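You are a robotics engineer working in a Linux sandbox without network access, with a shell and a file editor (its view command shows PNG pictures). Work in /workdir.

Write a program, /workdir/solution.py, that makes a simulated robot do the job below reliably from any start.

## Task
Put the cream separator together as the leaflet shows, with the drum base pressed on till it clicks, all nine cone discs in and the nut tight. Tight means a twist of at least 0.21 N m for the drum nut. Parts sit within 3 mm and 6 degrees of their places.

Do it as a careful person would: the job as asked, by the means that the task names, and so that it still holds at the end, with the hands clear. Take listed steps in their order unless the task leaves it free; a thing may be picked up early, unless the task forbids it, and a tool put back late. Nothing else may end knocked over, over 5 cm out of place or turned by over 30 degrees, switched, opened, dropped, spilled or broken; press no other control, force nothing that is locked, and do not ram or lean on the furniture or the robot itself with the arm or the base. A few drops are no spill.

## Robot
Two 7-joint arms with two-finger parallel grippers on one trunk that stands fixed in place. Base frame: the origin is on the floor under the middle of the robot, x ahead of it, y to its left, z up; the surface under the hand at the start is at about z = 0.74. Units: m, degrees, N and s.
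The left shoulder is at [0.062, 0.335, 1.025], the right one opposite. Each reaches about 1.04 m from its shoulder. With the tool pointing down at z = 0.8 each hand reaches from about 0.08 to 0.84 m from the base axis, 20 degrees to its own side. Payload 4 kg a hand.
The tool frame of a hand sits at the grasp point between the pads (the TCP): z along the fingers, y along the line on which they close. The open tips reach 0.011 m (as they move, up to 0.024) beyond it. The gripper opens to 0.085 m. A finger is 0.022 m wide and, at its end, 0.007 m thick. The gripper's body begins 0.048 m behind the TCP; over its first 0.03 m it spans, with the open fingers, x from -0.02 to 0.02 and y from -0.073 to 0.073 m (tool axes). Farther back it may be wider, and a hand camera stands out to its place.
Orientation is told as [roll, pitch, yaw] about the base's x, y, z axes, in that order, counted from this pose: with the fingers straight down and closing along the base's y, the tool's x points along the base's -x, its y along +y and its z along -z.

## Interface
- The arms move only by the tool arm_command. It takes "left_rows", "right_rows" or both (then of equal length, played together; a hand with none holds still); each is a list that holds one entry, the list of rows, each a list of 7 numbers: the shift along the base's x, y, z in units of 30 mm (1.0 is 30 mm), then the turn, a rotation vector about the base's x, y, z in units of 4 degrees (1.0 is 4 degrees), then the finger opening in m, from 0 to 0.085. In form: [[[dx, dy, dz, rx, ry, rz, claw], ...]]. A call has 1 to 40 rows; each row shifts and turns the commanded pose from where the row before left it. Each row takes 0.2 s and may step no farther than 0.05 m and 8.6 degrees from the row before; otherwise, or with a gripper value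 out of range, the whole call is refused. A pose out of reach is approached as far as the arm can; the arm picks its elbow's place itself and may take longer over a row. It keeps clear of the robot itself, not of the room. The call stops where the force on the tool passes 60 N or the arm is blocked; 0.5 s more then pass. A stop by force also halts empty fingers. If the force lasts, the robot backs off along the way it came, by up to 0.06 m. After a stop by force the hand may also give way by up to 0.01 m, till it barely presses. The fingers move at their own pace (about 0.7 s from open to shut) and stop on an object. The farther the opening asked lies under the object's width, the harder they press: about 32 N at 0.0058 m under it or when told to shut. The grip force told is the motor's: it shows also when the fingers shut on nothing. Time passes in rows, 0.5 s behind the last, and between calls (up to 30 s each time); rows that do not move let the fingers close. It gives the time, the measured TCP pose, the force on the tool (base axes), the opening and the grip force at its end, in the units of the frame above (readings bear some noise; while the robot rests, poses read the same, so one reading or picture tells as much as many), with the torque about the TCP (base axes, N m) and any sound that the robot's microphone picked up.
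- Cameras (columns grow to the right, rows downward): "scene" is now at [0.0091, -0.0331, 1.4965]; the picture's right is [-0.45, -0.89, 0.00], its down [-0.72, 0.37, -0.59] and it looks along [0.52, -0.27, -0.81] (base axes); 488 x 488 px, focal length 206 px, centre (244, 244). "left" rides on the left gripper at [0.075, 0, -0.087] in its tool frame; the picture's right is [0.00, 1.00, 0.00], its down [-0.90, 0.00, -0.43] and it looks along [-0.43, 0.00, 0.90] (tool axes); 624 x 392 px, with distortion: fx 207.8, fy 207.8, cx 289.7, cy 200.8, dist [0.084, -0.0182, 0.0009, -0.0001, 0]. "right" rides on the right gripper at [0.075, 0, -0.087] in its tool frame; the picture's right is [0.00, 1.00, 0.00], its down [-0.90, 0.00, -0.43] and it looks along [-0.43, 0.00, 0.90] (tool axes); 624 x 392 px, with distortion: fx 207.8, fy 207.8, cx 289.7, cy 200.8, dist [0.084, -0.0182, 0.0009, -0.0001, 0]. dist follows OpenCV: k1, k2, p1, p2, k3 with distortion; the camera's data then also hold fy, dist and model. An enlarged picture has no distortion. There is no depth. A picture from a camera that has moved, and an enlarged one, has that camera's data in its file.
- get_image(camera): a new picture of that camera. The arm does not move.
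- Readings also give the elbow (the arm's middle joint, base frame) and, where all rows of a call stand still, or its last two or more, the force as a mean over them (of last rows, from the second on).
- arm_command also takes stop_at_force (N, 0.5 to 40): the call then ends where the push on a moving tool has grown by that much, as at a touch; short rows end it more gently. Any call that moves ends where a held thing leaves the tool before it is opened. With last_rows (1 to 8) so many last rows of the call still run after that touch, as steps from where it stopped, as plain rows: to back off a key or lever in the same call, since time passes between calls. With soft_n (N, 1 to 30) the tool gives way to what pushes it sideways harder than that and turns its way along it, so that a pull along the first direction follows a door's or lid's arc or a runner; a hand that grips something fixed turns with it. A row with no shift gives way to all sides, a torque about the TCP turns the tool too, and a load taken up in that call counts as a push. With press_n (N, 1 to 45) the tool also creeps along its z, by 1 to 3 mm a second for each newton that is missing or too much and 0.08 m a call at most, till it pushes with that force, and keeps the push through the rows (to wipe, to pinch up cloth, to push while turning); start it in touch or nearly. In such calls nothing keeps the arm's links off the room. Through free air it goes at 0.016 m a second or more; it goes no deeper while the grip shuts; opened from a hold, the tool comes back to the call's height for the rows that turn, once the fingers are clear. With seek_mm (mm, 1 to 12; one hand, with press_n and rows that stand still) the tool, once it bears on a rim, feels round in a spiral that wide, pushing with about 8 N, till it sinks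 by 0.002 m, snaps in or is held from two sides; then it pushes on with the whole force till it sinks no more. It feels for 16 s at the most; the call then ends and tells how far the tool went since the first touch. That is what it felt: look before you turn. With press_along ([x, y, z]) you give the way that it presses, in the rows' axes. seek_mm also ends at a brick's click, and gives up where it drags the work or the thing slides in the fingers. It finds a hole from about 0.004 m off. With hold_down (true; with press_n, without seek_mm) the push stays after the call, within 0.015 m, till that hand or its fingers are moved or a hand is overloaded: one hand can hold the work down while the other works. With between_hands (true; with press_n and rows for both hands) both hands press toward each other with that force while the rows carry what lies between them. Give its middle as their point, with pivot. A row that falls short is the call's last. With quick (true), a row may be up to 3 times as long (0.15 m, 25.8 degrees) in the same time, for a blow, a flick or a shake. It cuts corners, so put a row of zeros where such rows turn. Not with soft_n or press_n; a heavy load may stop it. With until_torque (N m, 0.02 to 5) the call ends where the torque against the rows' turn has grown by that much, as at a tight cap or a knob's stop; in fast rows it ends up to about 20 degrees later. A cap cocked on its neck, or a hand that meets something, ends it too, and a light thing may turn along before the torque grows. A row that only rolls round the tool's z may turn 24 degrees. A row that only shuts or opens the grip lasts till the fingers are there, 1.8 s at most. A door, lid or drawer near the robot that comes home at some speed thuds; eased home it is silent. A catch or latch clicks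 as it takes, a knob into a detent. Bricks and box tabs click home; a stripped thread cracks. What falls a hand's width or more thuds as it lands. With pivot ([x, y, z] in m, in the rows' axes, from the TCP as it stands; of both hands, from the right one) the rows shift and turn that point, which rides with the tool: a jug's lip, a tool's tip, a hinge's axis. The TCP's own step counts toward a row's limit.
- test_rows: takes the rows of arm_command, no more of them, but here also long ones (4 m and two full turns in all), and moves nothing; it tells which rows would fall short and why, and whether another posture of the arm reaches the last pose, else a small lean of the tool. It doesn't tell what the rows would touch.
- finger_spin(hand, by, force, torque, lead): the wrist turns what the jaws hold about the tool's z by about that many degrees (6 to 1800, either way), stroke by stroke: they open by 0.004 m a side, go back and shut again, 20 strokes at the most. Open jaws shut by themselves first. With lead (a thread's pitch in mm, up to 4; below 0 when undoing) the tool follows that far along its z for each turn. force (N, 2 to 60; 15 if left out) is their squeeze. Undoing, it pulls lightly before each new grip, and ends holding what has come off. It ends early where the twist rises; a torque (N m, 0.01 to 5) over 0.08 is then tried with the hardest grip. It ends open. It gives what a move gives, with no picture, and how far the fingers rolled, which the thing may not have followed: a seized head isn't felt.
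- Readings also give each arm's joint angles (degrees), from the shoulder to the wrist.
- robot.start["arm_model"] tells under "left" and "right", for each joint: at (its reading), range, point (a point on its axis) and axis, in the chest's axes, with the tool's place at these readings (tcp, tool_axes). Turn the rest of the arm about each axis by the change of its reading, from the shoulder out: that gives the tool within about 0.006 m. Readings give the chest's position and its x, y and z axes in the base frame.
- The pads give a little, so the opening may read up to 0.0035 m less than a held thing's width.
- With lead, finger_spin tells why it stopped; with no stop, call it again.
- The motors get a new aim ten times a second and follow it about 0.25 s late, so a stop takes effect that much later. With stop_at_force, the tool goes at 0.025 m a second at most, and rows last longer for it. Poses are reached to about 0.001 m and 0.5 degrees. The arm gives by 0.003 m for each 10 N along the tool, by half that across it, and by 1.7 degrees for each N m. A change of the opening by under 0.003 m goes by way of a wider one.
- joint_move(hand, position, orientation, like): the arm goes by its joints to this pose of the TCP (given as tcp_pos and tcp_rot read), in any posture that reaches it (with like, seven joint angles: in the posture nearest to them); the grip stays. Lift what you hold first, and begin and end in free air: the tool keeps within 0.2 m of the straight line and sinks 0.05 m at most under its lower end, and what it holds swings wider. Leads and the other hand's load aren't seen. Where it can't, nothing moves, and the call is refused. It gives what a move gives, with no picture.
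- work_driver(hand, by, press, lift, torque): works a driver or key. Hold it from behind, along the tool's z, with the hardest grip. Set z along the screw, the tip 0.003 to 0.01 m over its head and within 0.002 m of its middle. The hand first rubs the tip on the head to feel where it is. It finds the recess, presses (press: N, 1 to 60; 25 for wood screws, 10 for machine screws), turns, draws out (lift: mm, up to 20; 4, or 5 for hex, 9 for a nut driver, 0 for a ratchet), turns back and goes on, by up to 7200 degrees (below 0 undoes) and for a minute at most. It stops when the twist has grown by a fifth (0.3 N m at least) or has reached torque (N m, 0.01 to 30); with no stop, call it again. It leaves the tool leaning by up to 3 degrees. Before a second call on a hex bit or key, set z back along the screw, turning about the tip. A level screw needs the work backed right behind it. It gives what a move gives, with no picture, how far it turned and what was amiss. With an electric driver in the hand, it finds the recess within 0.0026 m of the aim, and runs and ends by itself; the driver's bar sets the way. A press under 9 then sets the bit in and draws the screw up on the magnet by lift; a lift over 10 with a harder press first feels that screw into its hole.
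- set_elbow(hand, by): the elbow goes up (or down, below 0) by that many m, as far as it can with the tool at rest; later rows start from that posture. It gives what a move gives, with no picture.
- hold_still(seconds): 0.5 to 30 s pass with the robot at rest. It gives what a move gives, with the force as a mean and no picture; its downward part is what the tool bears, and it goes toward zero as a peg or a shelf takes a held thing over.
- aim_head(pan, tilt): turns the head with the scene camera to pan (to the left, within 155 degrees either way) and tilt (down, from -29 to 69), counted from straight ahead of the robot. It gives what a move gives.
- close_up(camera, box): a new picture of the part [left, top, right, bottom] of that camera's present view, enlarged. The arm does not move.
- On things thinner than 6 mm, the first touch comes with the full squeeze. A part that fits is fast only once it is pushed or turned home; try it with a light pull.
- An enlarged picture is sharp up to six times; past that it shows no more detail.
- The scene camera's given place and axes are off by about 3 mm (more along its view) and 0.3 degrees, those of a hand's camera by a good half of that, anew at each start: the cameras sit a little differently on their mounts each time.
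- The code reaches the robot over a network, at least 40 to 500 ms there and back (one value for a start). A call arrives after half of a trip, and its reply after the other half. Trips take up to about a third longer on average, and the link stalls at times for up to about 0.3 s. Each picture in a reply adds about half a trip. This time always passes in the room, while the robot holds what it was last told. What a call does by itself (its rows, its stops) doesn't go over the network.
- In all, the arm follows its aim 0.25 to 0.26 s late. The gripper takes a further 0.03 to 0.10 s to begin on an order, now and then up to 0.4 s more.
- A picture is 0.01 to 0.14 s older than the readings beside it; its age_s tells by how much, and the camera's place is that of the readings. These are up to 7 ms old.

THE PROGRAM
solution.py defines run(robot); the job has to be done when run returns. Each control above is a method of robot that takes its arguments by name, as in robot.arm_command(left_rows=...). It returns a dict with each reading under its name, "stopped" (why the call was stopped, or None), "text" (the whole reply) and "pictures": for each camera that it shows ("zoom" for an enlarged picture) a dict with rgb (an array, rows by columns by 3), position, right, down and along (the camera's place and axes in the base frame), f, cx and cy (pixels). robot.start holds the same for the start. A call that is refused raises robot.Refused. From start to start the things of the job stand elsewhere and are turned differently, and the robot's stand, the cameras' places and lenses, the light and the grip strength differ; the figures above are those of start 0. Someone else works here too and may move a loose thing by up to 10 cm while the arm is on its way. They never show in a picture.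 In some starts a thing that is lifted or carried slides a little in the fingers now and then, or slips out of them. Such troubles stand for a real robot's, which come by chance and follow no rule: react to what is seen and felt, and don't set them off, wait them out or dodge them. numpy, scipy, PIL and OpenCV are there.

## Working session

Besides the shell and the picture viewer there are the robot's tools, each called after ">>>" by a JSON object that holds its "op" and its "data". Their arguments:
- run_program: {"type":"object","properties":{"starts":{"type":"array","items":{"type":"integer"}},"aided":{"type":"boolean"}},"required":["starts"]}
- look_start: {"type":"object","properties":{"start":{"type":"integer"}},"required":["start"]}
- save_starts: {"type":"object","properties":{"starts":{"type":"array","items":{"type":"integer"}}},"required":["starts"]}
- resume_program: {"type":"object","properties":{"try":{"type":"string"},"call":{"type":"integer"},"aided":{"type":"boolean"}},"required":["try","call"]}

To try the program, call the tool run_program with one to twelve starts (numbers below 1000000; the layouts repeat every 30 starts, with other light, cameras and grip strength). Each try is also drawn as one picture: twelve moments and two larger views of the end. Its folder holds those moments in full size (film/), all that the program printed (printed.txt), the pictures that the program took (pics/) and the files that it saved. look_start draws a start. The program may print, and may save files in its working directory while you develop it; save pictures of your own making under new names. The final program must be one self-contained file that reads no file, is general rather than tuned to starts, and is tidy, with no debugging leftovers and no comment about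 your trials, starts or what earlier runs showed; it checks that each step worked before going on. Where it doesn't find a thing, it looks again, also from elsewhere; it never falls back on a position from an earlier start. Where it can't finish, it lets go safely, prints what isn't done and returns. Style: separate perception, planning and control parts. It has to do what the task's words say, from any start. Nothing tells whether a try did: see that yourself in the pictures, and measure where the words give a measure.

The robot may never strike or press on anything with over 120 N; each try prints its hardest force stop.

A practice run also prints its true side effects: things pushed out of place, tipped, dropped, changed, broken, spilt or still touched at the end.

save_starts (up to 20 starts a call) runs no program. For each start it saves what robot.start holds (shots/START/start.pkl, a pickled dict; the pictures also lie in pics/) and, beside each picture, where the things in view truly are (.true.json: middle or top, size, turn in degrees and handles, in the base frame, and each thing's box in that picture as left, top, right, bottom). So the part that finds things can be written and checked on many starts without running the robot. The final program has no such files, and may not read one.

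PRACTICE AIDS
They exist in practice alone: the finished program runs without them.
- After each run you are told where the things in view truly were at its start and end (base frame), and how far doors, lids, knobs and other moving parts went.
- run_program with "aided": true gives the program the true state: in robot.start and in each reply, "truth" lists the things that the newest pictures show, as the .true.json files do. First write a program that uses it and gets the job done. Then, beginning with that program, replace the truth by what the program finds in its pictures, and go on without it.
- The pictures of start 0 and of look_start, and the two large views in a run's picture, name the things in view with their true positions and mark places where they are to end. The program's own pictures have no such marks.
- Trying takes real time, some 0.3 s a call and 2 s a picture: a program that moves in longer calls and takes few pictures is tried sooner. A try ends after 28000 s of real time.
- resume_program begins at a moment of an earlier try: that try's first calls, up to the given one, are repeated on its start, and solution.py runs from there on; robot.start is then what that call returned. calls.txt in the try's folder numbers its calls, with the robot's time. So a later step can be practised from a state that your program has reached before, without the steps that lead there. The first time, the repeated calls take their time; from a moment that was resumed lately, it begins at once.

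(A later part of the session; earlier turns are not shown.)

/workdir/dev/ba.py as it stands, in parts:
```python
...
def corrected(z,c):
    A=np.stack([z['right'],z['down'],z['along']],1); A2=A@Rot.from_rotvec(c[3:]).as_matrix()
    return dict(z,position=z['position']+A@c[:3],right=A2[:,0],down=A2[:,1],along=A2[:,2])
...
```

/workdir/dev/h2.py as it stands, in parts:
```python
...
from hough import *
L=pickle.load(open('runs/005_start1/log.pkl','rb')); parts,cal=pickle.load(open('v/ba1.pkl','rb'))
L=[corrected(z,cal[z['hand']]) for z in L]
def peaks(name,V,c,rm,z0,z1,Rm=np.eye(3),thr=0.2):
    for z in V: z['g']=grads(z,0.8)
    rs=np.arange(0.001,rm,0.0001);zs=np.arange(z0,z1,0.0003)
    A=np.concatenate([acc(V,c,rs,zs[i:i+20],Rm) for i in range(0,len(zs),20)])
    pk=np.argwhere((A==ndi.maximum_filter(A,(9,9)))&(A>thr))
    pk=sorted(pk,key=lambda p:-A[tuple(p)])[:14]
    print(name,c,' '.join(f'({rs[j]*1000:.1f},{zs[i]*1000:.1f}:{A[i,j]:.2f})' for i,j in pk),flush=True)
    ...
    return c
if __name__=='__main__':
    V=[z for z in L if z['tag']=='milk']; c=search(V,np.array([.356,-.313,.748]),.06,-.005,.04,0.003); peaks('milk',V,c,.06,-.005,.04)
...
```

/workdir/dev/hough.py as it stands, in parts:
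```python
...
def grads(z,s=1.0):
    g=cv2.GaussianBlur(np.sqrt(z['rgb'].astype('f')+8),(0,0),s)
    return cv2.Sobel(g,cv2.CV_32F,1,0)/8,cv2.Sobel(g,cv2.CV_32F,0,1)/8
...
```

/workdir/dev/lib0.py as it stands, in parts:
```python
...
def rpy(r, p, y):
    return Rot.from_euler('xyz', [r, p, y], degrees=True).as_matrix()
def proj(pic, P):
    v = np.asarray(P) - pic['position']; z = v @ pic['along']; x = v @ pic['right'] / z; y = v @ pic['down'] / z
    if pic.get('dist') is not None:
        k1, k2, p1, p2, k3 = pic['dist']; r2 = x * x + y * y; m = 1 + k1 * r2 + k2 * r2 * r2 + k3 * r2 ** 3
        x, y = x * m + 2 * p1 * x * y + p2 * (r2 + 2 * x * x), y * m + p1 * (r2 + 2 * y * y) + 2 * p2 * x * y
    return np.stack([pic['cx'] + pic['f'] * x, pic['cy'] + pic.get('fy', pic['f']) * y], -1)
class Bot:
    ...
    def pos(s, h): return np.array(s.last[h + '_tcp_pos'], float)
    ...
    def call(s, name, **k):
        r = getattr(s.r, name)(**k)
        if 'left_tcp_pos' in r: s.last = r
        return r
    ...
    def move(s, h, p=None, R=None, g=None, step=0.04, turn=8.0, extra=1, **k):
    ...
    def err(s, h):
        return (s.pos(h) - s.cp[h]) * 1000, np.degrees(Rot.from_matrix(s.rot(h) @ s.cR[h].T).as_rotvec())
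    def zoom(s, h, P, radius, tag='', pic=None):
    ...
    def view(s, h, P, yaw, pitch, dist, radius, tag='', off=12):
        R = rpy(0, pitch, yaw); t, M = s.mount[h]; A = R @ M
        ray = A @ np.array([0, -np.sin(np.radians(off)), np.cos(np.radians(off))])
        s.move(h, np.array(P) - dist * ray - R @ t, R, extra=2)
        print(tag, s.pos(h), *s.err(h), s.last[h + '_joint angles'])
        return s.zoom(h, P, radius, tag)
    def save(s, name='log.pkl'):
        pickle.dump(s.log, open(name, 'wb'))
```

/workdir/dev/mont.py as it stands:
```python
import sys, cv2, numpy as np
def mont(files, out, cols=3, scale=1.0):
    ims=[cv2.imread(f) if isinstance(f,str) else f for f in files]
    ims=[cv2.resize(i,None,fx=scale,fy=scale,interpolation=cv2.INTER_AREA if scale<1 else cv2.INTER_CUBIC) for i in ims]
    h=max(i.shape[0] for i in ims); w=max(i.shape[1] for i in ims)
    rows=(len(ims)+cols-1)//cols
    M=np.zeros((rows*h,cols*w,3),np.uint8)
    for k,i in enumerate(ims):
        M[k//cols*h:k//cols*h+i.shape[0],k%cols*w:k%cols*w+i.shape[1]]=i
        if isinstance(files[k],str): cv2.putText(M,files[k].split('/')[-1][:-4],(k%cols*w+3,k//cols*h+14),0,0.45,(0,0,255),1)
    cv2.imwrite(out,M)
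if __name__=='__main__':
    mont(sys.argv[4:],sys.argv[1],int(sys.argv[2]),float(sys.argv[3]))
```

```bash
cd /workdir; cat >> dev/lib0.py <<'EOF'
    def jmove(s, h, p, R, **k):
        r = s.call('joint_move', hand=h, position=[float(v) for v in p], orientation=[float(v) for v in Rot.from_matrix(R).as_euler('xyz', degrees=True)], **k)
        s.cp[h], s.cR[h] = np.array(p, float), R
        print('jmove', h, *s.err(h), s.last[h + '_joint angles'], r['stopped'])
        return r
    def brief(s, h, tag=''):
        r = s.last
        print(tag, 't', r['time'], s.pos(h), r[h + '_tcp_rot'], 'err', s.err(h)[0], 'F', r[h + '_force'], 'T', r[h + '_ft_torque'], 'w', r[h + '_gripper_width'], r[h + '_grasp_force'], 'q', r[h + '_joint angles'], r['stopped'], r['text'].split('head pan, tilt:')[-1].split(']', 1)[-1].strip(), [l for l in r['text'].split('\n') if 'sound' in l or 'hear' in l])
    def goto(s, h, p, R=None, g=None, tol=0.0004):
        s.move(h, p, R, g)
        for i in range(3):
            e = s.pos(h) - p
            if np.linalg.norm(e) < tol: break
            s.move(h, s.cp[h] - e)
EOF
cat > dev/e1.py <<'EOF'
def run(robot):
    b = Bot(robot)
    b.move('left', [0.45, 0.45, 1.08])
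    z = b.view('right', [0.715, -0.245, 0.785], -20, -20, 0.24, 0.05, 'leaflet')
    z = b.view('right', [0.715, -0.245, 0.785], -20, -20, 0.24, 0.12, 'leaflet')
    S = np.array([0.45, -0.25, 1.08])
    b.move('right', S, rpy(0, 0, 0))
    print(b.call('test_rows', right_rows=[[[0, 0, 0, 0, 0, 20, 0.085], [20, 0, 0, 0, 0, 0, 0.085]]]))
    b.jmove('left', [0.45, 0.05, 1.03], rpy(0, -75, -90))
    b.move('left', extra=2)
    for yaw in (0, -90):
        for g in (0.085, 0.058, 0.028, 0.0):
            b.move('right', S, rpy(0, 0, yaw), g, extra=5); b.brief('right', 'grip')
            b.zoom('left', S + [0, 0, 0.06], 0.11, 'gripper')
    b.move('right', S, rpy(0, 0, -90), 0.085)
    items = [('drum', [.3489, -.0908, .740 + .075], -90, 0.04, [0, 0, -.05], .06), ('hood', [.3553, .0316, .748 + .068 + .016], -90, 0.06, [0, 0, -.05], .05),
             ('float', [.475, .0233, .748 + .0145 + .024], -90, 0.035, [0, 0, -.025], .04), ('milk', [.356, -.313 - .053, .748 + .021 + .024], 0, 0.016, [0, .053, -.03], .075),
             ('bowl', [.5756, -.3082, .748 + .017 + .024], -90, 0.035, [0, 0, 0], .085), ('chamber', [.6185, -.5945, .7564 + .008 + .017], -90, 0.082, [0, 0, -.015], .065)]
    for name, p, yaw, op, off, rad in items:
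        p = np.array(p); R = rpy(0, 0, yaw)
        b.move('right', [*p[:2], 0.99], R, op); b.goto('right', p + [0, 0, 0.04]); 
        b.move('right', b.cp['right'] - [0, 0, 0.04], stop_at_force=8); b.brief('right', name + ' down')
        b.move('right', g=0.0); b.brief('right', 'closed')
        q = b.cp['right'].copy()
        b.move('right', [*q[:2], 0.99], step=0.025); b.brief('right', 'lifted')
        b.move('right', S + [0, 0, -0.03] - off, extra=2); b.brief('right', 'show')
        b.zoom('right', b.pos('right') + off, rad, name + '_hand')
        b.zoom('left', b.pos('right') + off, rad, name + '_side')
        b.move('right', S + [0, 0.03, 0.10] - off, extra=2); b.brief('right', 'show')
        b.zoom('left', b.pos('right') + off, rad, name + '_under')
        b.move('right', [*q[:2], 0.99]); b.move('right', q + [0, 0, 0.02]); b.move('right', q, stop_at_force=4); b.brief('right', 'back')
        b.move('right', g=op); b.move('right', [*q[:2], 0.99])
    b.save()
EOF
cat dev/lib0.py dev/e1.py > solution.py
```

```text
(no output)
```

>>> {"op": "run_program", "data": {"starts": [1], "aided": true}}

```text
start 1: the program ran to its end; ended at 209 s after 132 calls; force stops 2, the hardest at 67 N; side effects: none; picture: runs/006_start1/film.png
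truly, at the start (base frame, m): separator base middle [0.513, -0.141, 0.794], turned -92.0 degrees; sealing ring middle [0.372, 0.298, 0.759], turned -88.0 degrees; cone disc middle [0.457, 0.301, 0.771], turned -88.0 degrees; cone disc middle [0.46, 0.213, 0.771], turned -88.0 degrees; cone disc middle [0.463, 0.125, 0.771], turned -88.0 degrees; cone disc middle [0.542, 0.304, 0.771], turned -88.0 degrees; cone disc middle [0.545, 0.216, 0.771], turned -88.0 degrees; cone disc middle [0.548, 0.128, 0.771], turned -88.0 degrees; cone disc middle [0.627, 0.307, 0.771], turned -88.0 degrees; cone disc middle [0.631, 0.219, 0.771], turned -88.0 degrees; cone disc middle [0.634, 0.131, 0.771], turned -88.0 degrees; top disc middle [0.637, 0.043, 0.779], turned -88.0 degrees; drum hood middle [0.356, 0.031, 0.785], turned 146.0 degrees; milk spout middle [0.378, -0.322, 0.764], turned 68.0 degrees; cream spout middle [0.349, -0.557, 0.765], turned -143.0 degrees; float chamber middle [0.618, -0.593, 0.764], turned 35.0 degrees
truly, at the end (base frame, m): separator base middle [0.513, -0.141, 0.794], turned -92.0 degrees; sealing ring middle [0.372, 0.298, 0.759], turned -88.0 degrees; cone disc middle [0.457, 0.301, 0.771], turned -88.0 degrees; cone disc middle [0.46, 0.213, 0.771], turned -88.0 degrees; cone disc middle [0.463, 0.125, 0.771], turned -88.0 degrees; cone disc middle [0.542, 0.304, 0.771], turned -88.0 degrees; cone disc middle [0.545, 0.216, 0.771], turned -88.0 degrees; cone disc middle [0.548, 0.128, 0.771], turned -88.0 degrees; cone disc middle [0.627, 0.307, 0.771], turned -88.0 degrees; cone disc middle [0.631, 0.219, 0.771], turned -88.0 degrees; cone disc middle [0.634, 0.131, 0.771], turned -88.0 degrees; top disc middle [0.637, 0.043, 0.779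], turned -88.0 degrees; drum hood middle [0.356, 0.031, 0.785], turned 146.0 degrees; milk spout middle [0.381, -0.321, 0.764], turned 73.0 degrees; cream spout middle [0.349, -0.557, 0.765], turned -143.0 degrees; float chamber middle [0.618, -0.594, 0.764], turned 38.0 degrees
3 0.8 0.2] F [0.9, 0.0, -2.5] T [0.02, 0.01, -0.02] w 0.0201 23.7 q [-15.4, 19.1, -48.7, 65.0, 14.5, 101.8, 61.2] None stops so far: 3, the hardest at 67 N []
back t 175.5 [ 0.5772 -0.3081  0.7906] [-0.1, 0.0, -90.1] err [ 1.5 -0.3  1.8] F [0.4, -0.1, -0.7] T [0.01, 0.01, 0.02] w 0.0201 24.0 q [-18.1, 50.8, -35.6, 89.4, 35.2, 51.5, 59.9] None stops so far: 3, the hardest at 67 N []
chamber down t 189.0 [ 0.6182 -0.5946  0.7825] [0.0, -0.1, -89.8] err [-0.4  0.5  1.9] F [-0.8, -0.1, 0.1] T [-0.02, 0.03, 0.01] w 0.0819 0.1 q [-41.0, 61.9, -36.4, 64.4, 35.7, 64.1, 94.6] None stops so far: 3, the hardest at 67 N []
closed t 190.4 [ 0.6183 -0.5946  0.7826] [0.0, 0.0, -89.8] err [-0.3  0.5  2. ] F [0.3, 0.4, 0.5] T [0.01, -0.02, 0.0] w 0.0679 24.1 q [-41.0, 61.9, -36.4, 64.4, 35.6, 64.1, 94.6] None stops so far: 3, the hardest at 67 N []
lifted t 193.1 [ 0.6175 -0.5972  0.9915] [0.0, 0.0, -89.8] err [-1.1 -2.1  1.5] F [-0.1, 0.6, 0.1] T [0.03, 0.0, 0.03] w 0.0679 23.4 q [-39.0, 51.2, -40.4, 45.3, 30.3, 91.1, 101.7] None stops so far: 3, the hardest at 67 N []
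show t 196.2 [ 0.4498 -0.2491  1.0663] [0.0, 0.0, -89.8] err [-0.2  0.9  1.3] F [0.0, 0.6, -0.4] T [0.01, -0.03, -0.02] w 0.0679 23.9 q [-26.3, 19.2, -52.4, 87.5, 15.3, 80.9, 63.1] None stops so far: 3, the hardest at 67 N []
show t 198.5 [ 0.4506 -0.2205  1.1949] [0.0, 0.0, -89.8] err [ 0.6 -0.5 -0.1] F [0.4, -0.3, -1.5] T [0.0, -0.02, -0.02] w 0.0679 23.8 q [-16.2, 19.8, -51.7, 62.0, 16.0, 104.9, 60.6] None stops so far: 3, the hardest at 67 N []
STOP stopped in row 2 (right hand): the force on the tool changed by as much as was asked; the commanded pose now lies on the row's line, as far along as the tool got [ 0.6186 -0.5951  0.7806] [ 0.6184 -0.5957  0.7826] , tilt: [-16.7, 62.3]
stops so far: 3, the hardest at 67 N
stopped in row 2 (right hand): the force on the tool changed by as much as was asked; the commanded pose now lies on the row's line, as far along as the tool got
back t 205.7 [ 0.6184 -0.5957  0.7826] [-0.1, 0.0, -89.8] err [0. 0. 0.] F [0.3, -0.5, 0.7] T [0.0, 0.05, 0.02] w 0.0678 22.6 q [-41.7, 62.5, -38.2, 64.1, 37.4, 64.9, 93.9] stopped in row 2 (right hand): the force on the tool changed by as much as was asked; the commanded pose now lies on the row's line, as far along as the tool got stops so far: 3, the hardest at 67 N
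stopped in row 2 (right hand): the force on the tool changed by as much as was asked; the commanded pose now lies on the row's line, as far along as the tool got []
```

```bash
cd /workdir; grep -v -e '^show' -e '^stops so' -e '^stopped in' runs/006_start1/printed.txt | sed 's/stops so far.*//; s/None \+\[\]//; s/ q \[[^]]*\]//' | cut -c1-330 | head -60;  python3 - <<'EOF'
import pickle, sys, numpy as np, cv2
sys.path.insert(0,'dev')
from mont import mont
L=pickle.load(open('runs/006_start1/log.pkl','rb'))
print([z['tag'] for z in L])
ims=[z['rgb'][:,92:532,::-1] for z in L]
mont(ims[:2]+[ims[i] for i in (2,3,5,6)],'v/a.png',3,1);mont(ims[10:19],'v/b.png',3,0.85);mont(ims[19:],'v/c.png',3,0.85)
EOF
```

```text
leaflet [ 0.6849 -0.2344  0.9268] [-0.6473 -0.2196 -1.9338] [-0.1767  0.0641  0.0316] [-5.0, 43.2, -35.7, 76.9, 44.6, 57.1, 118.3]
leaflet [ 0.6849 -0.2345  0.927 ] [-0.6473 -0.3196 -1.7338] [-0.0883  0.0321  0.0658] [-5.0, 43.2, -35.7, 77.0, 44.6, 57.0, 118.3]
{'stopped': None, 'text': 'right hand would fall short: row 1, 2 (row 1: joint 6, 7 at its end (1 is at the shoulder); short by 0.001 m and 12.0 degrees; no clear posture reaches the last pose from here)', 'right hand would fall short': 'row 1, 2 (row 1: joint 6, 7 at its end (1 is at the shoulder); short by 0.001 m and 12.0 deg
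jmove left [-0.5  0.2 -0.1] [-0.0008 -0.1294 -0.217 ] [-16.7, 34.7, -19.3, 115.4, -75.1, 68.6, -34.1] None
grip t 23.5 [ 0.4502 -0.2515  1.0803] [0.0, -0.1, -0.1] err [ 0.2 -1.5  0.3] F [0.3, 0.4, 0.1] T [0.01, 0.01, 0.02] w 0.085 0.1 
grip t 25.8 [ 0.4502 -0.2515  1.0803] [0.0, -0.1, -0.1] err [ 0.2 -1.5  0.3] F [0.2, -0.6, 0.2] T [-0.03, -0.01, 0.01] w 0.058 0.1 
grip t 28.3 [ 0.4502 -0.2515  1.0803] [0.0, -0.1, -0.1] err [ 0.2 -1.5  0.3] F [0.4, -1.2, 0.3] T [0.0, 0.0, 0.03] w 0.0278 0.0 
grip t 30.8 [ 0.4502 -0.2515  1.0803] [0.0, -0.1, -0.1] err [ 0.2 -1.5  0.3] F [0.5, 0.4, -0.9] T [-0.01, -0.01, -0.02] w 0.0 18.1 
grip t 35.1 [ 0.4502 -0.2502  1.0792] [-0.1, -0.2, -89.9] err [ 0.2 -0.2 -0.8] F [-0.9, 0.2, 0.3] T [-0.05, 0.02, 0.02] w 0.0851 0.0 
grip t 37.6 [ 0.4503 -0.2502  1.0792] [-0.1, -0.2, -89.9] err [ 0.3 -0.2 -0.8] F [0.8, 0.0, 0.3] T [0.03, -0.01, -0.02] w 0.0585 0.1 
grip t 40.1 [ 0.4503 -0.2502  1.0792] [-0.1, -0.2, -89.9] err [ 0.3 -0.2 -0.8] F [-0.5, 0.3, 0.2] T [0.0, -0.03, 0.03] w 0.0284 0.0 
grip t 42.6 [ 0.4503 -0.2502  1.0792] [-0.1, -0.2, -89.9] err [ 0.3 -0.2 -0.8] F [-0.3, 0.2, 0.1] T [0.0, -0.03, 0.01] w 0.0 17.7 
drum down t 52.0 [ 0.3479 -0.0903  0.8149] [-0.2, -0.1, -90.1] err [-0.3 -0.6 -0.3] F [-0.3, 0.3, 0.4] T [-0.03, 0.01, -0.01] w 0.0404 0.1 
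closed t 53.4 [ 0.3481 -0.0903  0.8152] [-0.1, -0.1, -90.1] err [-0.1 -0.6  0. ] F [1.2, 0.1, 0.8] T [-0.06, -0.04, 0.04] w 0.0154 23.7 
STOP stopped in row 8 (right hand): the held thing left the tool; the commanded pose is now the measured one [ 0.3482 -0.0897  0.99  ] [ 0.3479 -0.0909  0.968 ] , tilt: [-16.7, 62.3]
lifted t 55.6 [ 0.3479 -0.0909  0.968 ] [0.1, 0.1, -90.0] err [0. 0. 0.] F [-0.9, 0.7, 0.4] T [-0.05, -0.05, 0.01] w 0.0002 18.6 stopped in row 8 (right hand): the held thing left the tool; the commanded pose is now the measured one stopped in row 8 (right hand): the held thing left the tool; the commanded pose is now the measur
STOP stopped in row 5 (right hand): the force on the tool passed its limit at 67 N (the readings are from after the stop); the commanded pose is now the measured one [ 0.3482 -0.0897  0.8352] [ 0.3496 -0.0912  0.8596] , tilt: [-16.7, 62.3]
STOP stopped in row 1 (right hand): the force on the tool changed by as much as was asked; the commanded pose now lies on the row's line, as far along as the tool got [ 0.3482 -0.0897  0.8152] [ 0.3497 -0.0911  0.8596] , tilt: [-16.7, 62.3]
back t 65.6 [ 0.3497 -0.0911  0.8596] [0.8, 0.0, -90.1] err [0. 0. 0.] F [-0.2, 0.1, 2.3] T [-0.06, 0.02, 0.0] w 0.0002 19.2 stopped in row 1 (right hand): the force on the tool changed by as much as was asked; the commanded pose now lies on the row's line, as far along as the tool got 
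STOP None [0.3553 0.0316 0.872 ] [0.36   0.0405 0.8889] , tilt: [-16.7, 62.3]
STOP stopped in row 1 (left hand): the arm was blocked (hand on the other arm); the commanded pose is now the measured one [0.3528 0.0313 0.8304] [0.357  0.0331 0.8604] , tilt: [-16.7, 62.3]
hood down t 76.6 [0.357  0.0331 0.8604] [0.6, 4.2, -91.2] err [0. 0. 0.] F [0.6, -0.3, -2.0] T [0.08, 0.1, 0.0] w 0.0599 0.1 stopped in row 1 (left hand): the arm was blocked (hand on the other arm); the commanded pose is now the measured one 
closed t 78.3 [0.3568 0.0329 0.8618] [0.7, 3.8, -91.0] err [-0.2 -0.2  1.4] F [-0.6, 0.4, -1.0] T [-0.01, -0.01, -0.06] w 0.0 20.1 None 
lifted t 80.3 [0.3571 0.0318 0.9931] [0.8, 3.6, -90.9] err [ 0.1 -1.3  3.1] F [0.4, -0.3, 0.2] T [0.01, 0.01, 0.0] w 0.0 19.6 None 
back t 91.6 [0.3563 0.0317 0.8624] [0.7, 3.5, -90.9] err [-0.7 -1.4  2. ] F [-0.2, 1.2, 0.1] T [0.0, 0.03, 0.01] w 0.0 19.5 None 
STOP stopped in row 6 (right hand): the force on the tool passed its limit at 60 N (the readings are from after the stop) (hand on the other arm); the commanded pose is now the measured one [0.475  0.0233 0.8265] [0.4814 0.0318 0.8757] , tilt: [-16.7, 62.3]
STOP stopped in row 2 (right hand): the force on the tool changed by as much as was asked (hand on the other arm); the commanded pose now lies on the row's line, as far along as the tool got [0.4744 0.0236 0.7841] [0.4767 0.0251 0.8044] , tilt: [-16.7, 62.3]
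float down t 103.6 [0.4767 0.0251 0.8044] [0.7, 4.2, -90.4] err [0. 0. 0.] F [0.3, -0.6, 0.0] T [0.01, 0.0, -0.05] w 0.0347 0.1 stopped in row 2 (right hand): the force on the tool changed by as much as was asked (hand on the other arm); the commanded pose now lies on the row's line, as far along as the tool got 
closed t 105.1 [0.476  0.0244 0.8045] [1.3, 4.0, -90.3] err [-0.7 -0.7  0.1] F [0.8, -0.2, 0.1] T [0.0, 0.05, 0.01] w 0.0 19.5 None 
lifted t 107.6 [0.4758 0.0261 0.9904] [1.1, 3.9, -90.3] err [-0.9  1.   0.4] F [0.2, 0.3, -0.2] T [0.01, -0.01, 0.02] w 0.0 19.2 None 
back t 119.2 [0.4758 0.0232 0.8039] [1.1, 3.9, -90.4] err [-0.9 -1.9 -0.5] F [0.6, 0.7, -0.6] T [-0.02, 0.02, -0.01] w 0.0 18.6 None 
milk down t 133.1 [ 0.3553 -0.3662  0.793 ] [0.3, -0.3, 0.0] err [-2.1 -2.3 -0.7] F [0.0, 0.6, -0.7] T [0.02, -0.01, 0.03] w 0.016 0.1 None 
closed t 134.5 [ 0.3554 -0.3664  0.7931] [0.3, -0.4, 0.0] err [-2.  -2.5 -0.6] F [0.1, -0.2, 0.4] T [-0.03, -0.01, 0.0] w 0.0047 21.0 None 
lifted t 137.0 [ 0.356  -0.3657  0.9906] [0.3, -0.3, 0.0] err [-1.4 -1.8  0.6] F [0.0, -0.2, -0.5] T [-0.07, 0.0, 0.02] w 0.0047 21.0 None 
STOP stopped in row 2 (right hand): the force on the tool changed by as much as was asked; the commanded pose now lies on the row's line, as far along as the tool got [ 0.3574 -0.3639  0.7937] [ 0.3581 -0.3674  0.7937] , tilt: [-16.7, 62.3]
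back t 147.4 [ 0.3581 -0.3674  0.7937] [0.3, -0.4, 0.0] err [0. 0. 0.] F [-0.5, -0.6, 0.0] T [-0.01, -0.04, 0.02] w 0.0044 21.0 stopped in row 2 (right hand): the force on the tool changed by as much as was asked; the commanded pose now lies on the row's line, as far along as the tool got 
bowl down t 161.3 [ 0.5753 -0.3073  0.7882] [-0.1, 0.0, -90.1] err [-0.4  0.5 -0.6] F [0.9, 0.4, 0.0] T [0.0, 0.0, 0.03] w 0.0348 0.0 None 
closed t 162.6 [ 0.5752 -0.3074  0.7885] [0.0, 0.0, -90.0] err [-0.5  0.4 -0.3] F [0.5, -0.2, 0.8] T [0.0, -0.06, -0.01] w 0.0201 24.4 None 
lifted t 165.3 [ 0.5761 -0.3074  0.9907] [-0.1, 0.0, -90.1] err [0.4 0.4 0.7] F [-0.8, 0.5, -1.5] T [-0.01, -0.01, -0.01] w 0.0201 23.8 None 
back t 175.5 [ 0.5772 -0.3081  0.7906] [-0.1, 0.0, -90.1] err [ 1.5 -0.3  1.8] F [0.4, -0.1, -0.7] T [0.01, 0.01, 0.02] w 0.0201 24.0 None 
chamber down t 189.0 [ 0.6182 -0.5946  0.7825] [0.0, -0.1, -89.8] err [-0.4  0.5  1.9] F [-0.8, -0.1, 0.1] T [-0.02, 0.03, 0.01] w 0.0819 0.1 None 
closed t 190.4 [ 0.6183 -0.5946  0.7826] [0.0, 0.0, -89.8] err [-0.3  0.5  2. ] F [0.3, 0.4, 0.5] T [0.01, -0.02, 0.0] w 0.0679 24.1 None 
lifted t 193.1 [ 0.6175 -0.5972  0.9915] [0.0, 0.0, -89.8] err [-1.1 -2.1  1.5] F [-0.1, 0.6, 0.1] T [0.03, 0.0, 0.03] w 0.0679 23.4 None 
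STOP stopped in row 2 (right hand): the force on the tool changed by as much as was asked; the commanded pose now lies on the row's line, as far along as the tool got [ 0.6186 -0.5951  0.7806] [ 0.6184 -0.5957  0.7826] , tilt: [-16.7, 62.3]
back t 205.7 [ 0.6184 -0.5957  0.7826] [-0.1, 0.0, -89.8] err [0. 0. 0.] F [0.3, -0.5, 0.7] T [0.0, 0.05, 0.02] w 0.0678 22.6 stopped in row 2 (right hand): the force on the tool changed by as much as was asked; the commanded pose now lies on the row's line, as far along as the tool got 
['leaflet', 'leaflet', 'gripper', 'gripper', 'gripper', 'gripper', 'gripper', 'gripper', 'gripper', 'gripper', 'drum_hand', 'drum_side', 'drum_under', 'hood_hand', 'hood_side', 'hood_under', 'float_hand', 'float_side', 'float_under', 'milk_hand', 'milk_side', 'milk_under', 'bowl_hand', 'bowl_side', 'bowl_under', 'chamber_hand', 'chamber_side', 'chamber_under']
```

View /workdir/v/a.png

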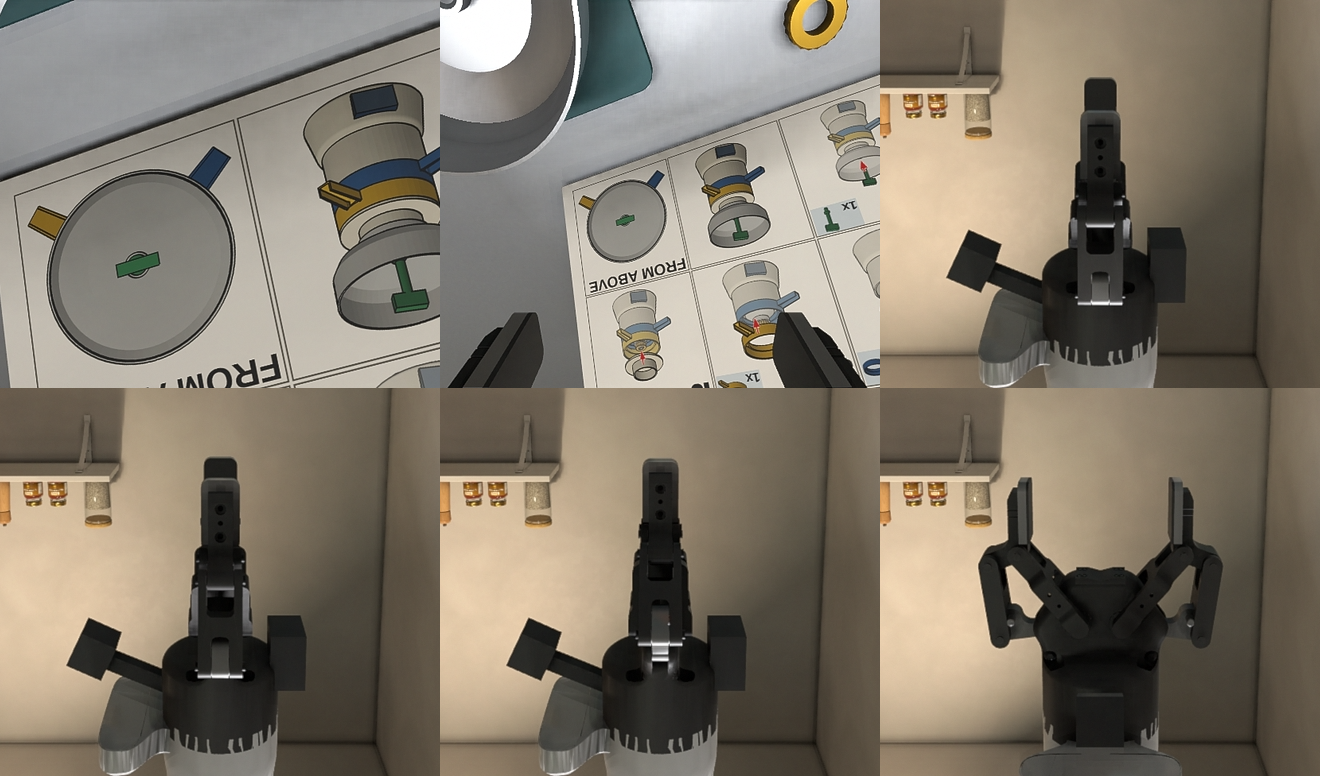

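View /workdir/v/b.png

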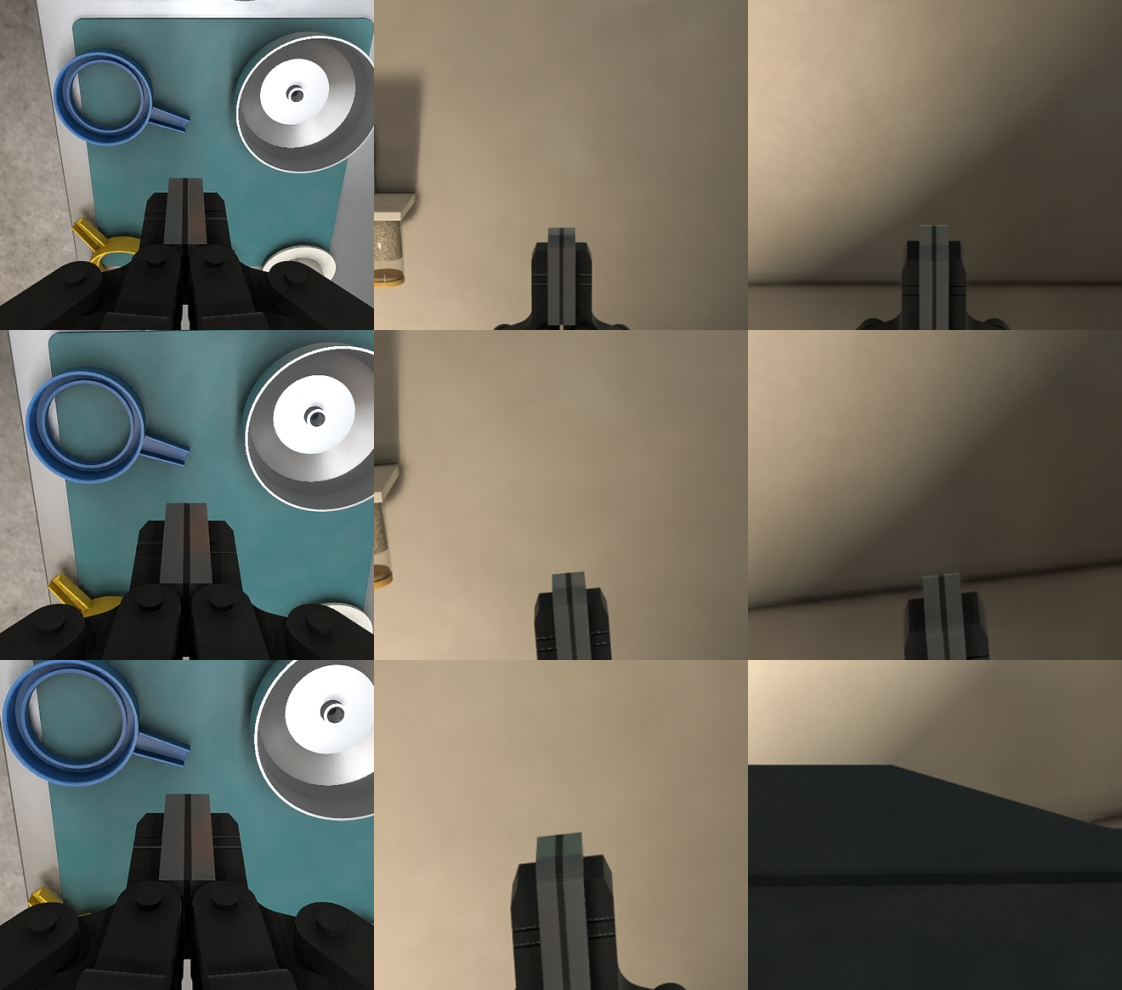

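View /workdir/v/c.png

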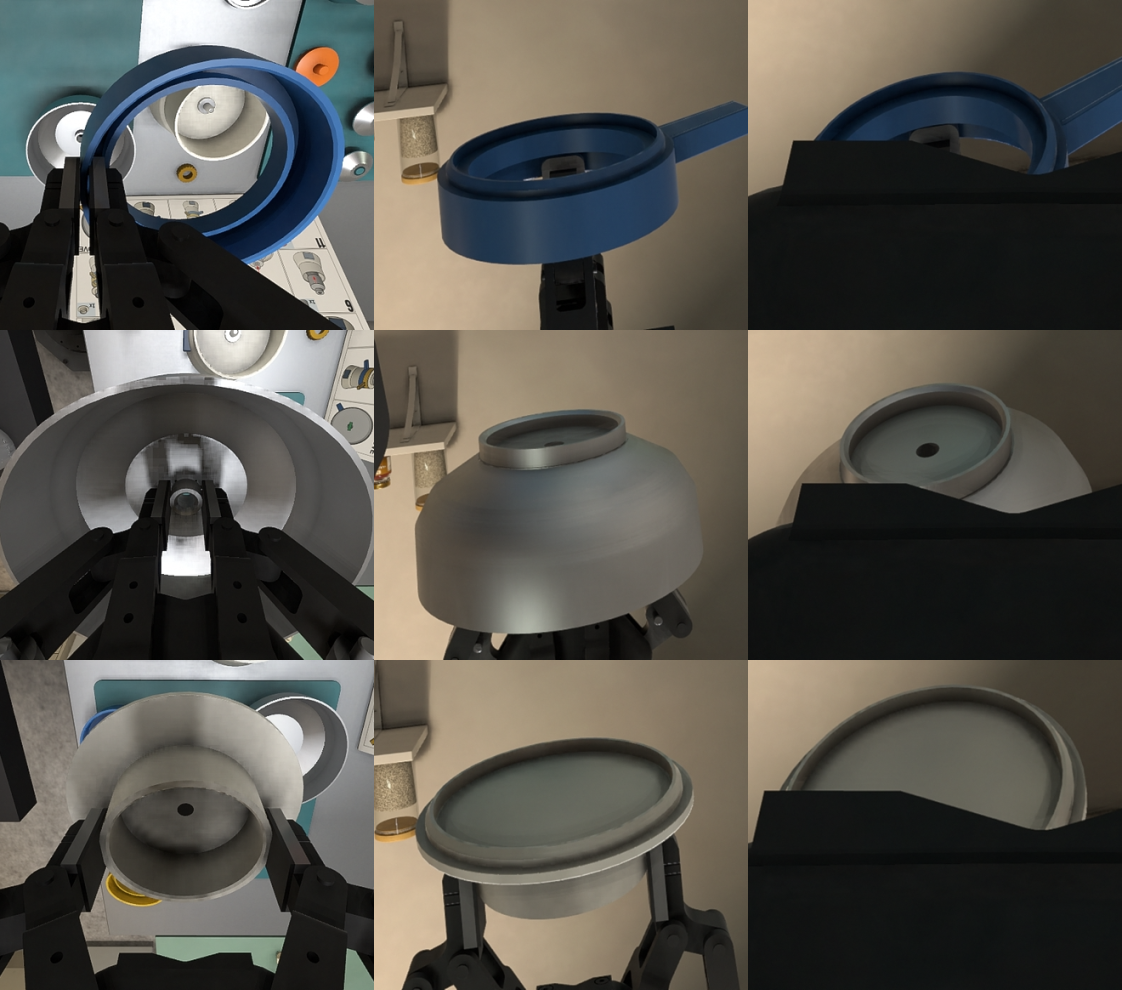

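```bash
cd /workdir; ls runs/006_start1/film; sed -n 18,34p runs/006_start1/calls.txt; cat > dev/m2.py <<'EOF'
from ba import *
from h2 import *
from mont import mont
_,cal=pickle.load(open('v/ba1.pkl','rb'))
L=pickle.load(open('runs/006_start1/log.pkl','rb'))
def ortho(z,O,ex,ey,xr,yr,s=4):
    z=corrected(z,cal[z['hand']])
    X,Y=np.meshgrid(np.arange(*xr,1/s),np.arange(yr[1],yr[0],-1/s))
    uv=proj(z,O+(X[...,None]*ex+Y[...,None]*ey)/1000).astype('f')-0.5
    im=cv2.remap((255*(z['rgb'][...,::-1]/255.)**0.6).astype(np.uint8),uv,None,cv2.INTER_CUBIC)
    ov=im.copy()
    for x in range(-200,200,10):
        if xr[0]<=x<xr[1]:
            cv2.line(ov,(int((x-xr[0])*s),0),(int((x-xr[0])*s),9999),(0,255,255) if x%50 else (0,0,255),1)
            if x%20==0: cv2.putText(im,str(x),(int((x-xr[0])*s)+2,10),0,0.35,(255,255,255),1)
        if yr[0]<=x<yr[1]:
            cv2.line(ov,(0,int((yr[1]-x)*s)),(9999,int((yr[1]-x)*s)),(0,255,255) if x%50 else (0,0,255),1); cv2.putText(im,str(x),(0,int((yr[1]-x)*s)-2),0,0.35,(255,255,255),1)
    return cv2.addWeighted(im,0.75,ov,0.25,0)
if __name__=='__main__':
    O=np.array([0.4502,-0.2515,1.0803]); O2=np.array([0.4502,-0.2502,1.0792]); ex=np.array([1.,0,0]);ez=np.array([0,0,1.])
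    ims=[ortho(L[2],O,ex,ez,(-105,75),(-30,150),2.5)]+[ortho(L[i],O2+[0,0.008,0],ex,ez,(-85,85),(-30,150),2.5) for i in (6,7,8,9)]
    f=sorted(__import__('glob').glob('runs/006_start1/film/*'))[4]; im=cv2.imread(f); print(im.shape)
    ims.append(cv2.resize(im[int(im.shape[0]*.3):int(im.shape[0]*.7),int(im.shape[1]*.3):int(im.shape[1]*.7)],(440,440)))
    mont(ims,'v/a.png',3)
EOF
python3 dev/m2.py
```

```text
00_0s.png
01_26s.png
02_38s.png
03_56s.png
04_74s.png
05_86s.png
06_104s.png
07_118s.png
08_141s.png
09_168s.png
10_187s.png
11_209s.png
18 35.1 s arm_command
19 35.3 s close_up
20 37.6 s arm_command
21 37.8 s close_up
22 40.1 s arm_command
23 40.3 s close_up
24 42.6 s arm_command
25 42.8 s close_up
26 44.7 s arm_command
27 46.8 s arm_command
28 48.4 s arm_command
29 49.5 s arm_command
30 52.0 s arm_command
31 53.4 s arm_command
32 55.6 s arm_command
33 57.8 s arm_command
34 58.0 s close_up
(400, 640, 3)
```

View /workdir/v/a.png

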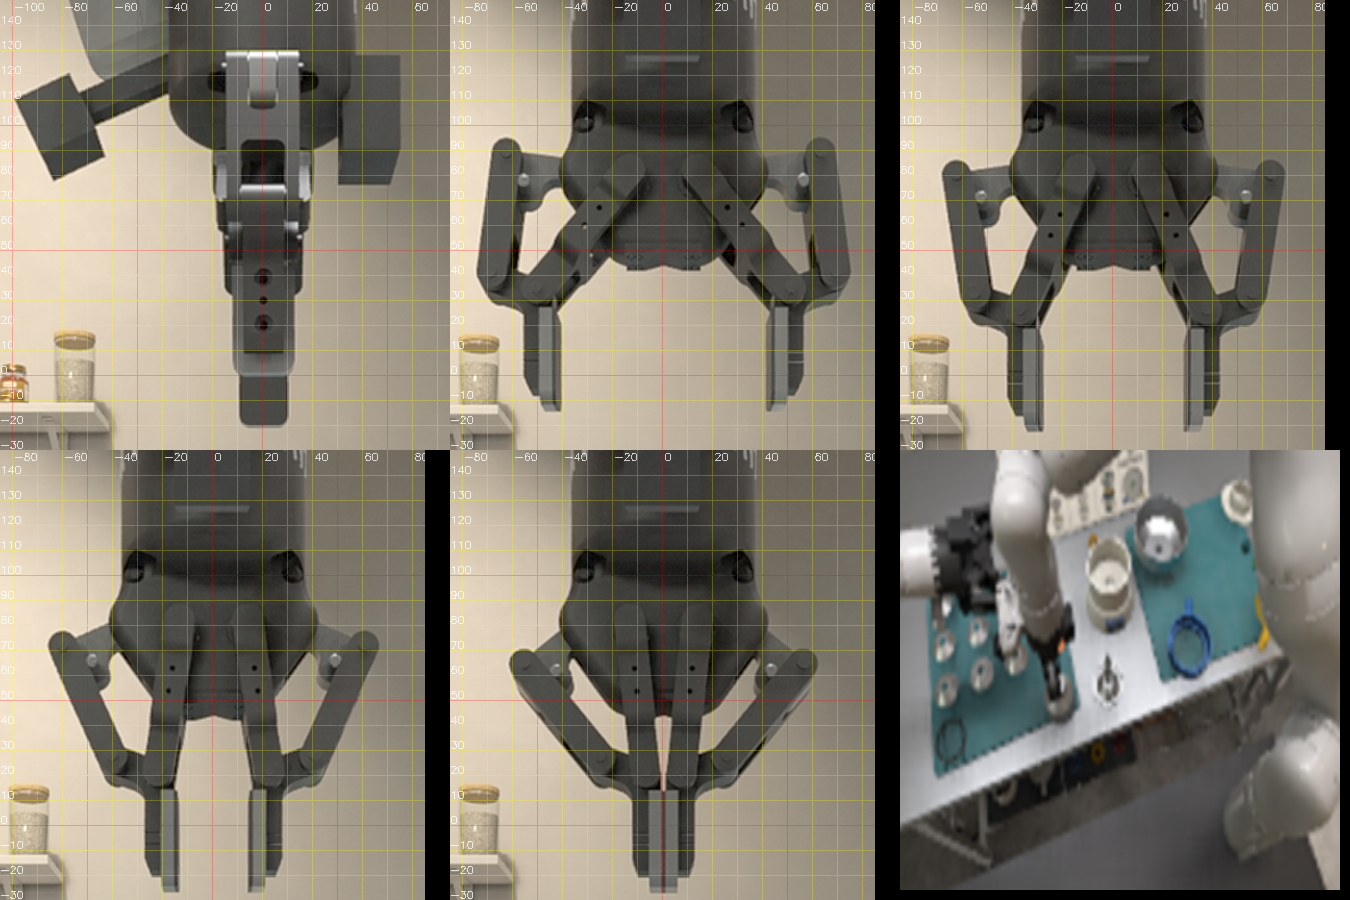

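```bash
cd /workdir; cat > dev/m3.py <<'EOF'
from m2 import *
Lc=[corrected(z,cal[z['hand']]) for z in L]
tg={z['tag']:z for z in Lc}
# in-hand poses from own camera + side camera
parts={
'milk':P([0.45,-0.25,1.033,0,0],[(54.4,31),(51.5,30.6),(43.6,18.4),(40.8,18.4)],[(40.8,5),(48,5),(48,0),(50,0),(50,5),(54.4,5),(54.4,31),(51.5,31),(51.5,8),(43.6,8),(43.6,18.4),(40.8,18.4)],1),
'bowl':P([0.45,-0.25,1.009,0,0],[(71.4,71.5),(73.2,71.5),(38.8,15.2),(63.3,28.5),(7.3,26.3)],[(0,8),(30,8),(40,12),(65,27),(73,45),(73,70),(71.4,70),(71.4,45),(63,28),(38.8,15),(7.2,15),(7.2,26),(0,26)],1),
}
from scipy.optimize import differential_evolution as de
def locate(V,c,circles):
    for z in V: z['g']=grads(z,2)
    def f(x): return -sum(acc([v],x[:3],np.array([r/1e3]),np.array([h/1e3]),Rof(x[3:5]),n=32,cap=.3)[0,0] for r,h in circles for v in V)
    r=de(f,[(c[0]-.006,c[0]+.006),(c[1]-.006,c[1]+.006),(c[2]-.006,c[2]+.006),(-.15,.15),(-.15,.15)],seed=0,maxiter=60,popsize=12,polish=False)
    print(r.x,r.fun); return r.x
ims=[]
for n,c,circ,xr,yr in (('milk',[.45,-.25,1.035],[(54.4,31),(51.5,30.6),(43.6,18.4),(40.8,18.4)],(-65,65),(-15,40)),('bowl',[.45,-.25,1.009],[(71.4,71.5),(38.8,15.2),(63.3,28.5)],(-80,80),(-10,80)),('chamber',[.45,-.2465,1.041],[(30.4,24.5),(33.5,25),(3.8,-.9),(54.6,-.5)],(-65,65),(-22,35))):
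    x=locate([tg[n+'_hand'],tg[n+'_side']],c,circ)
    z=tg[n+'_side']; R=Rof(x[3:]); d=z['position']-x[:3]; ex=np.cross(d,R[:,2]); ex/=np.linalg.norm(ex)
    peaks(n,[tg[n+'_side'],tg[n+'_under']],x[:3],.06,-.02,.02,R,thr=0.15)
    ims.append(ortho([q for q in L if q['tag']==n+'_side'][0],x[:3],ex,R[:,2],xr,yr,4.2))
# leaflet
z=L[1]; 
L0=pickle.load(open('runs/005_start1/log.pkl','rb'))
V=[q for q in L0 if q['tag']=='plug']
u=np.array([np.cos(np.radians(135)),np.sin(np.radians(135)),0])
ims.append(ortho(V[0],np.array([.48,-.58,.752]),np.array([0,1.,0]),np.array([-1.,0,0]),(-60,50),(-40,50),4.2))
mont(ims,'v/a.png',2)
cv2.imwrite('v/b.png',cv2.resize(L[0]['rgb'][...,::-1],None,fx=1.6,fy=1.6,interpolation=cv2.INTER_CUBIC))
EOF
python3 dev/m3.py
```

```text
[ 0.4502 -0.2484  1.0294 -0.0979 -0.008 ] -3.7356171640026576
milk [ 0.4502 -0.2484  1.0294] 
[ 0.4502 -0.2517  1.0052  0.0014  0.0041] -2.4126374354969125
bowl [ 0.4502 -0.2517  1.0052] 
[ 0.4495 -0.2472  1.0371  0.1252  0.0235] -3.71552677457507
chamber [ 0.4495 -0.2472  1.0371] 
```

View /workdir/v/a.png

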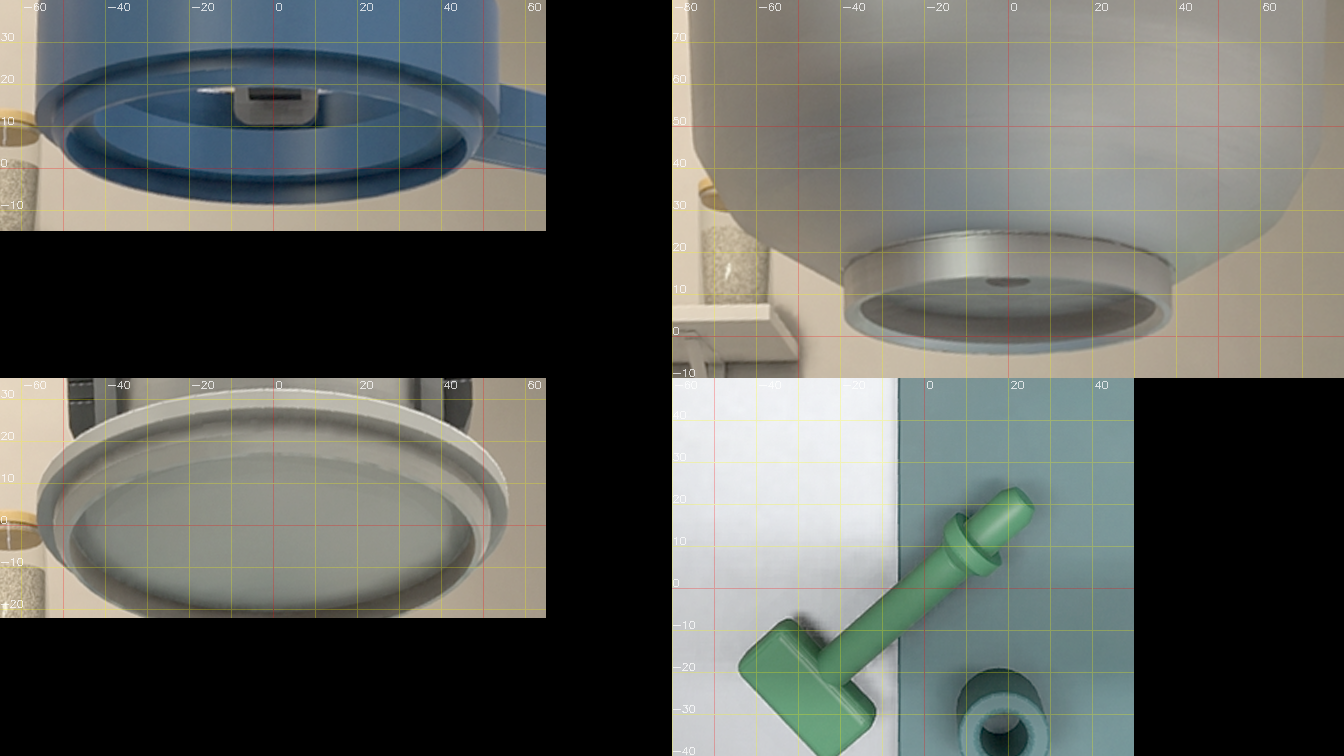

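View /workdir/v/b.png

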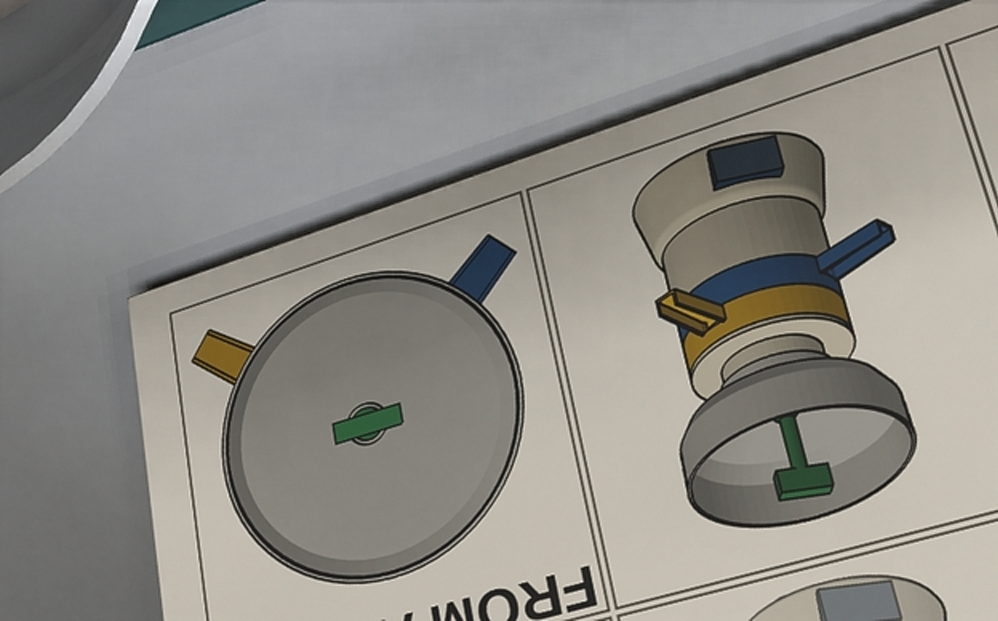

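```bash
cd /workdir; cat > dev/m4.py <<'EOF'
from m2 import *
z=L[0]
def ray(u,v): 
    d=z['along']+z['right']*(u/1.6-z['cx'])/z['f']+z['down']*(v/1.6-z['cy'])/z['f']; return d/np.linalg.norm(d)
def line(a,b): n=np.cross(ray(*a),ray(*b)); return n/np.linalg.norm(n)
hb=line((171,313),(941,46)); ht=line((617,607),(998,512))
vr=line((171,313),(206,620)); vl=line((523,193),(607,609))
ex=np.cross(hb,[0,0,1]); ex/=np.linalg.norm(ex); ex*=np.sign(-ex[1])
print('ex',ex,np.cross(hb,ht)/np.linalg.norm(np.cross(hb,ht)))
for v in (vr,vl):
    ey=np.cross(v,ex); ey/=np.linalg.norm(ey); ey*=np.sign(ey[2]); print('ey',ey)
ey=np.cross(vr,vl); ey/=np.linalg.norm(ey); ey*=np.sign(ey[2]); print(ey, ey@ex)
n=np.cross(ex,ey); n/=np.linalg.norm(n); ey=np.cross(n,ex)
d=ray(130,297); O=z['position']+d*(0.74-z['position'][2])/d[2]; print('corner',O)
def on(u,v):
    d=ray(u,v); p=z['position']+d*((O-z['position'])@n)/(d@n)-O; return np.array([p@ex,p@ey])*1000
c=(on(333,424)+on(335,445)+on(401,404)+on(403,423))/4
for nm,a,b in (('blue',(489,235),(516,252)),('yellow',(209,329),(191,360)),('handle',(333,424),(335,445))):
    m=(on(*a)+on(*b))/2-c; print(nm,np.degrees(np.arctan2(m[0],-m[1])),np.linalg.norm(m))
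im=ortho(z,O+(c[0]*ex+c[1]*ey)/1000,ex,ey,(-40,40),(-40,40),8)
hsv=cv2.cvtColor(im,cv2.COLOR_BGR2HSV)
cv2.imwrite('v/a.png',im)
EOF
python3 dev/m4.py
```

```text
ex [ 0.0155 -0.9999  0.    ] [ 0.024  -0.9996 -0.0162]
ey [0.4865 0.0076 0.8736]
ey [0.4609 0.0072 0.8874]
[ 0.5003 -0.0008  0.8658] 0.00861484564477809
corner [ 0.7123 -0.33    0.74  ]
blue -49.868852117006476 44.43178474642114
yellow 49.75126699698284 44.66381999376041
handle 90.02105277464256 7.402556084775841
```

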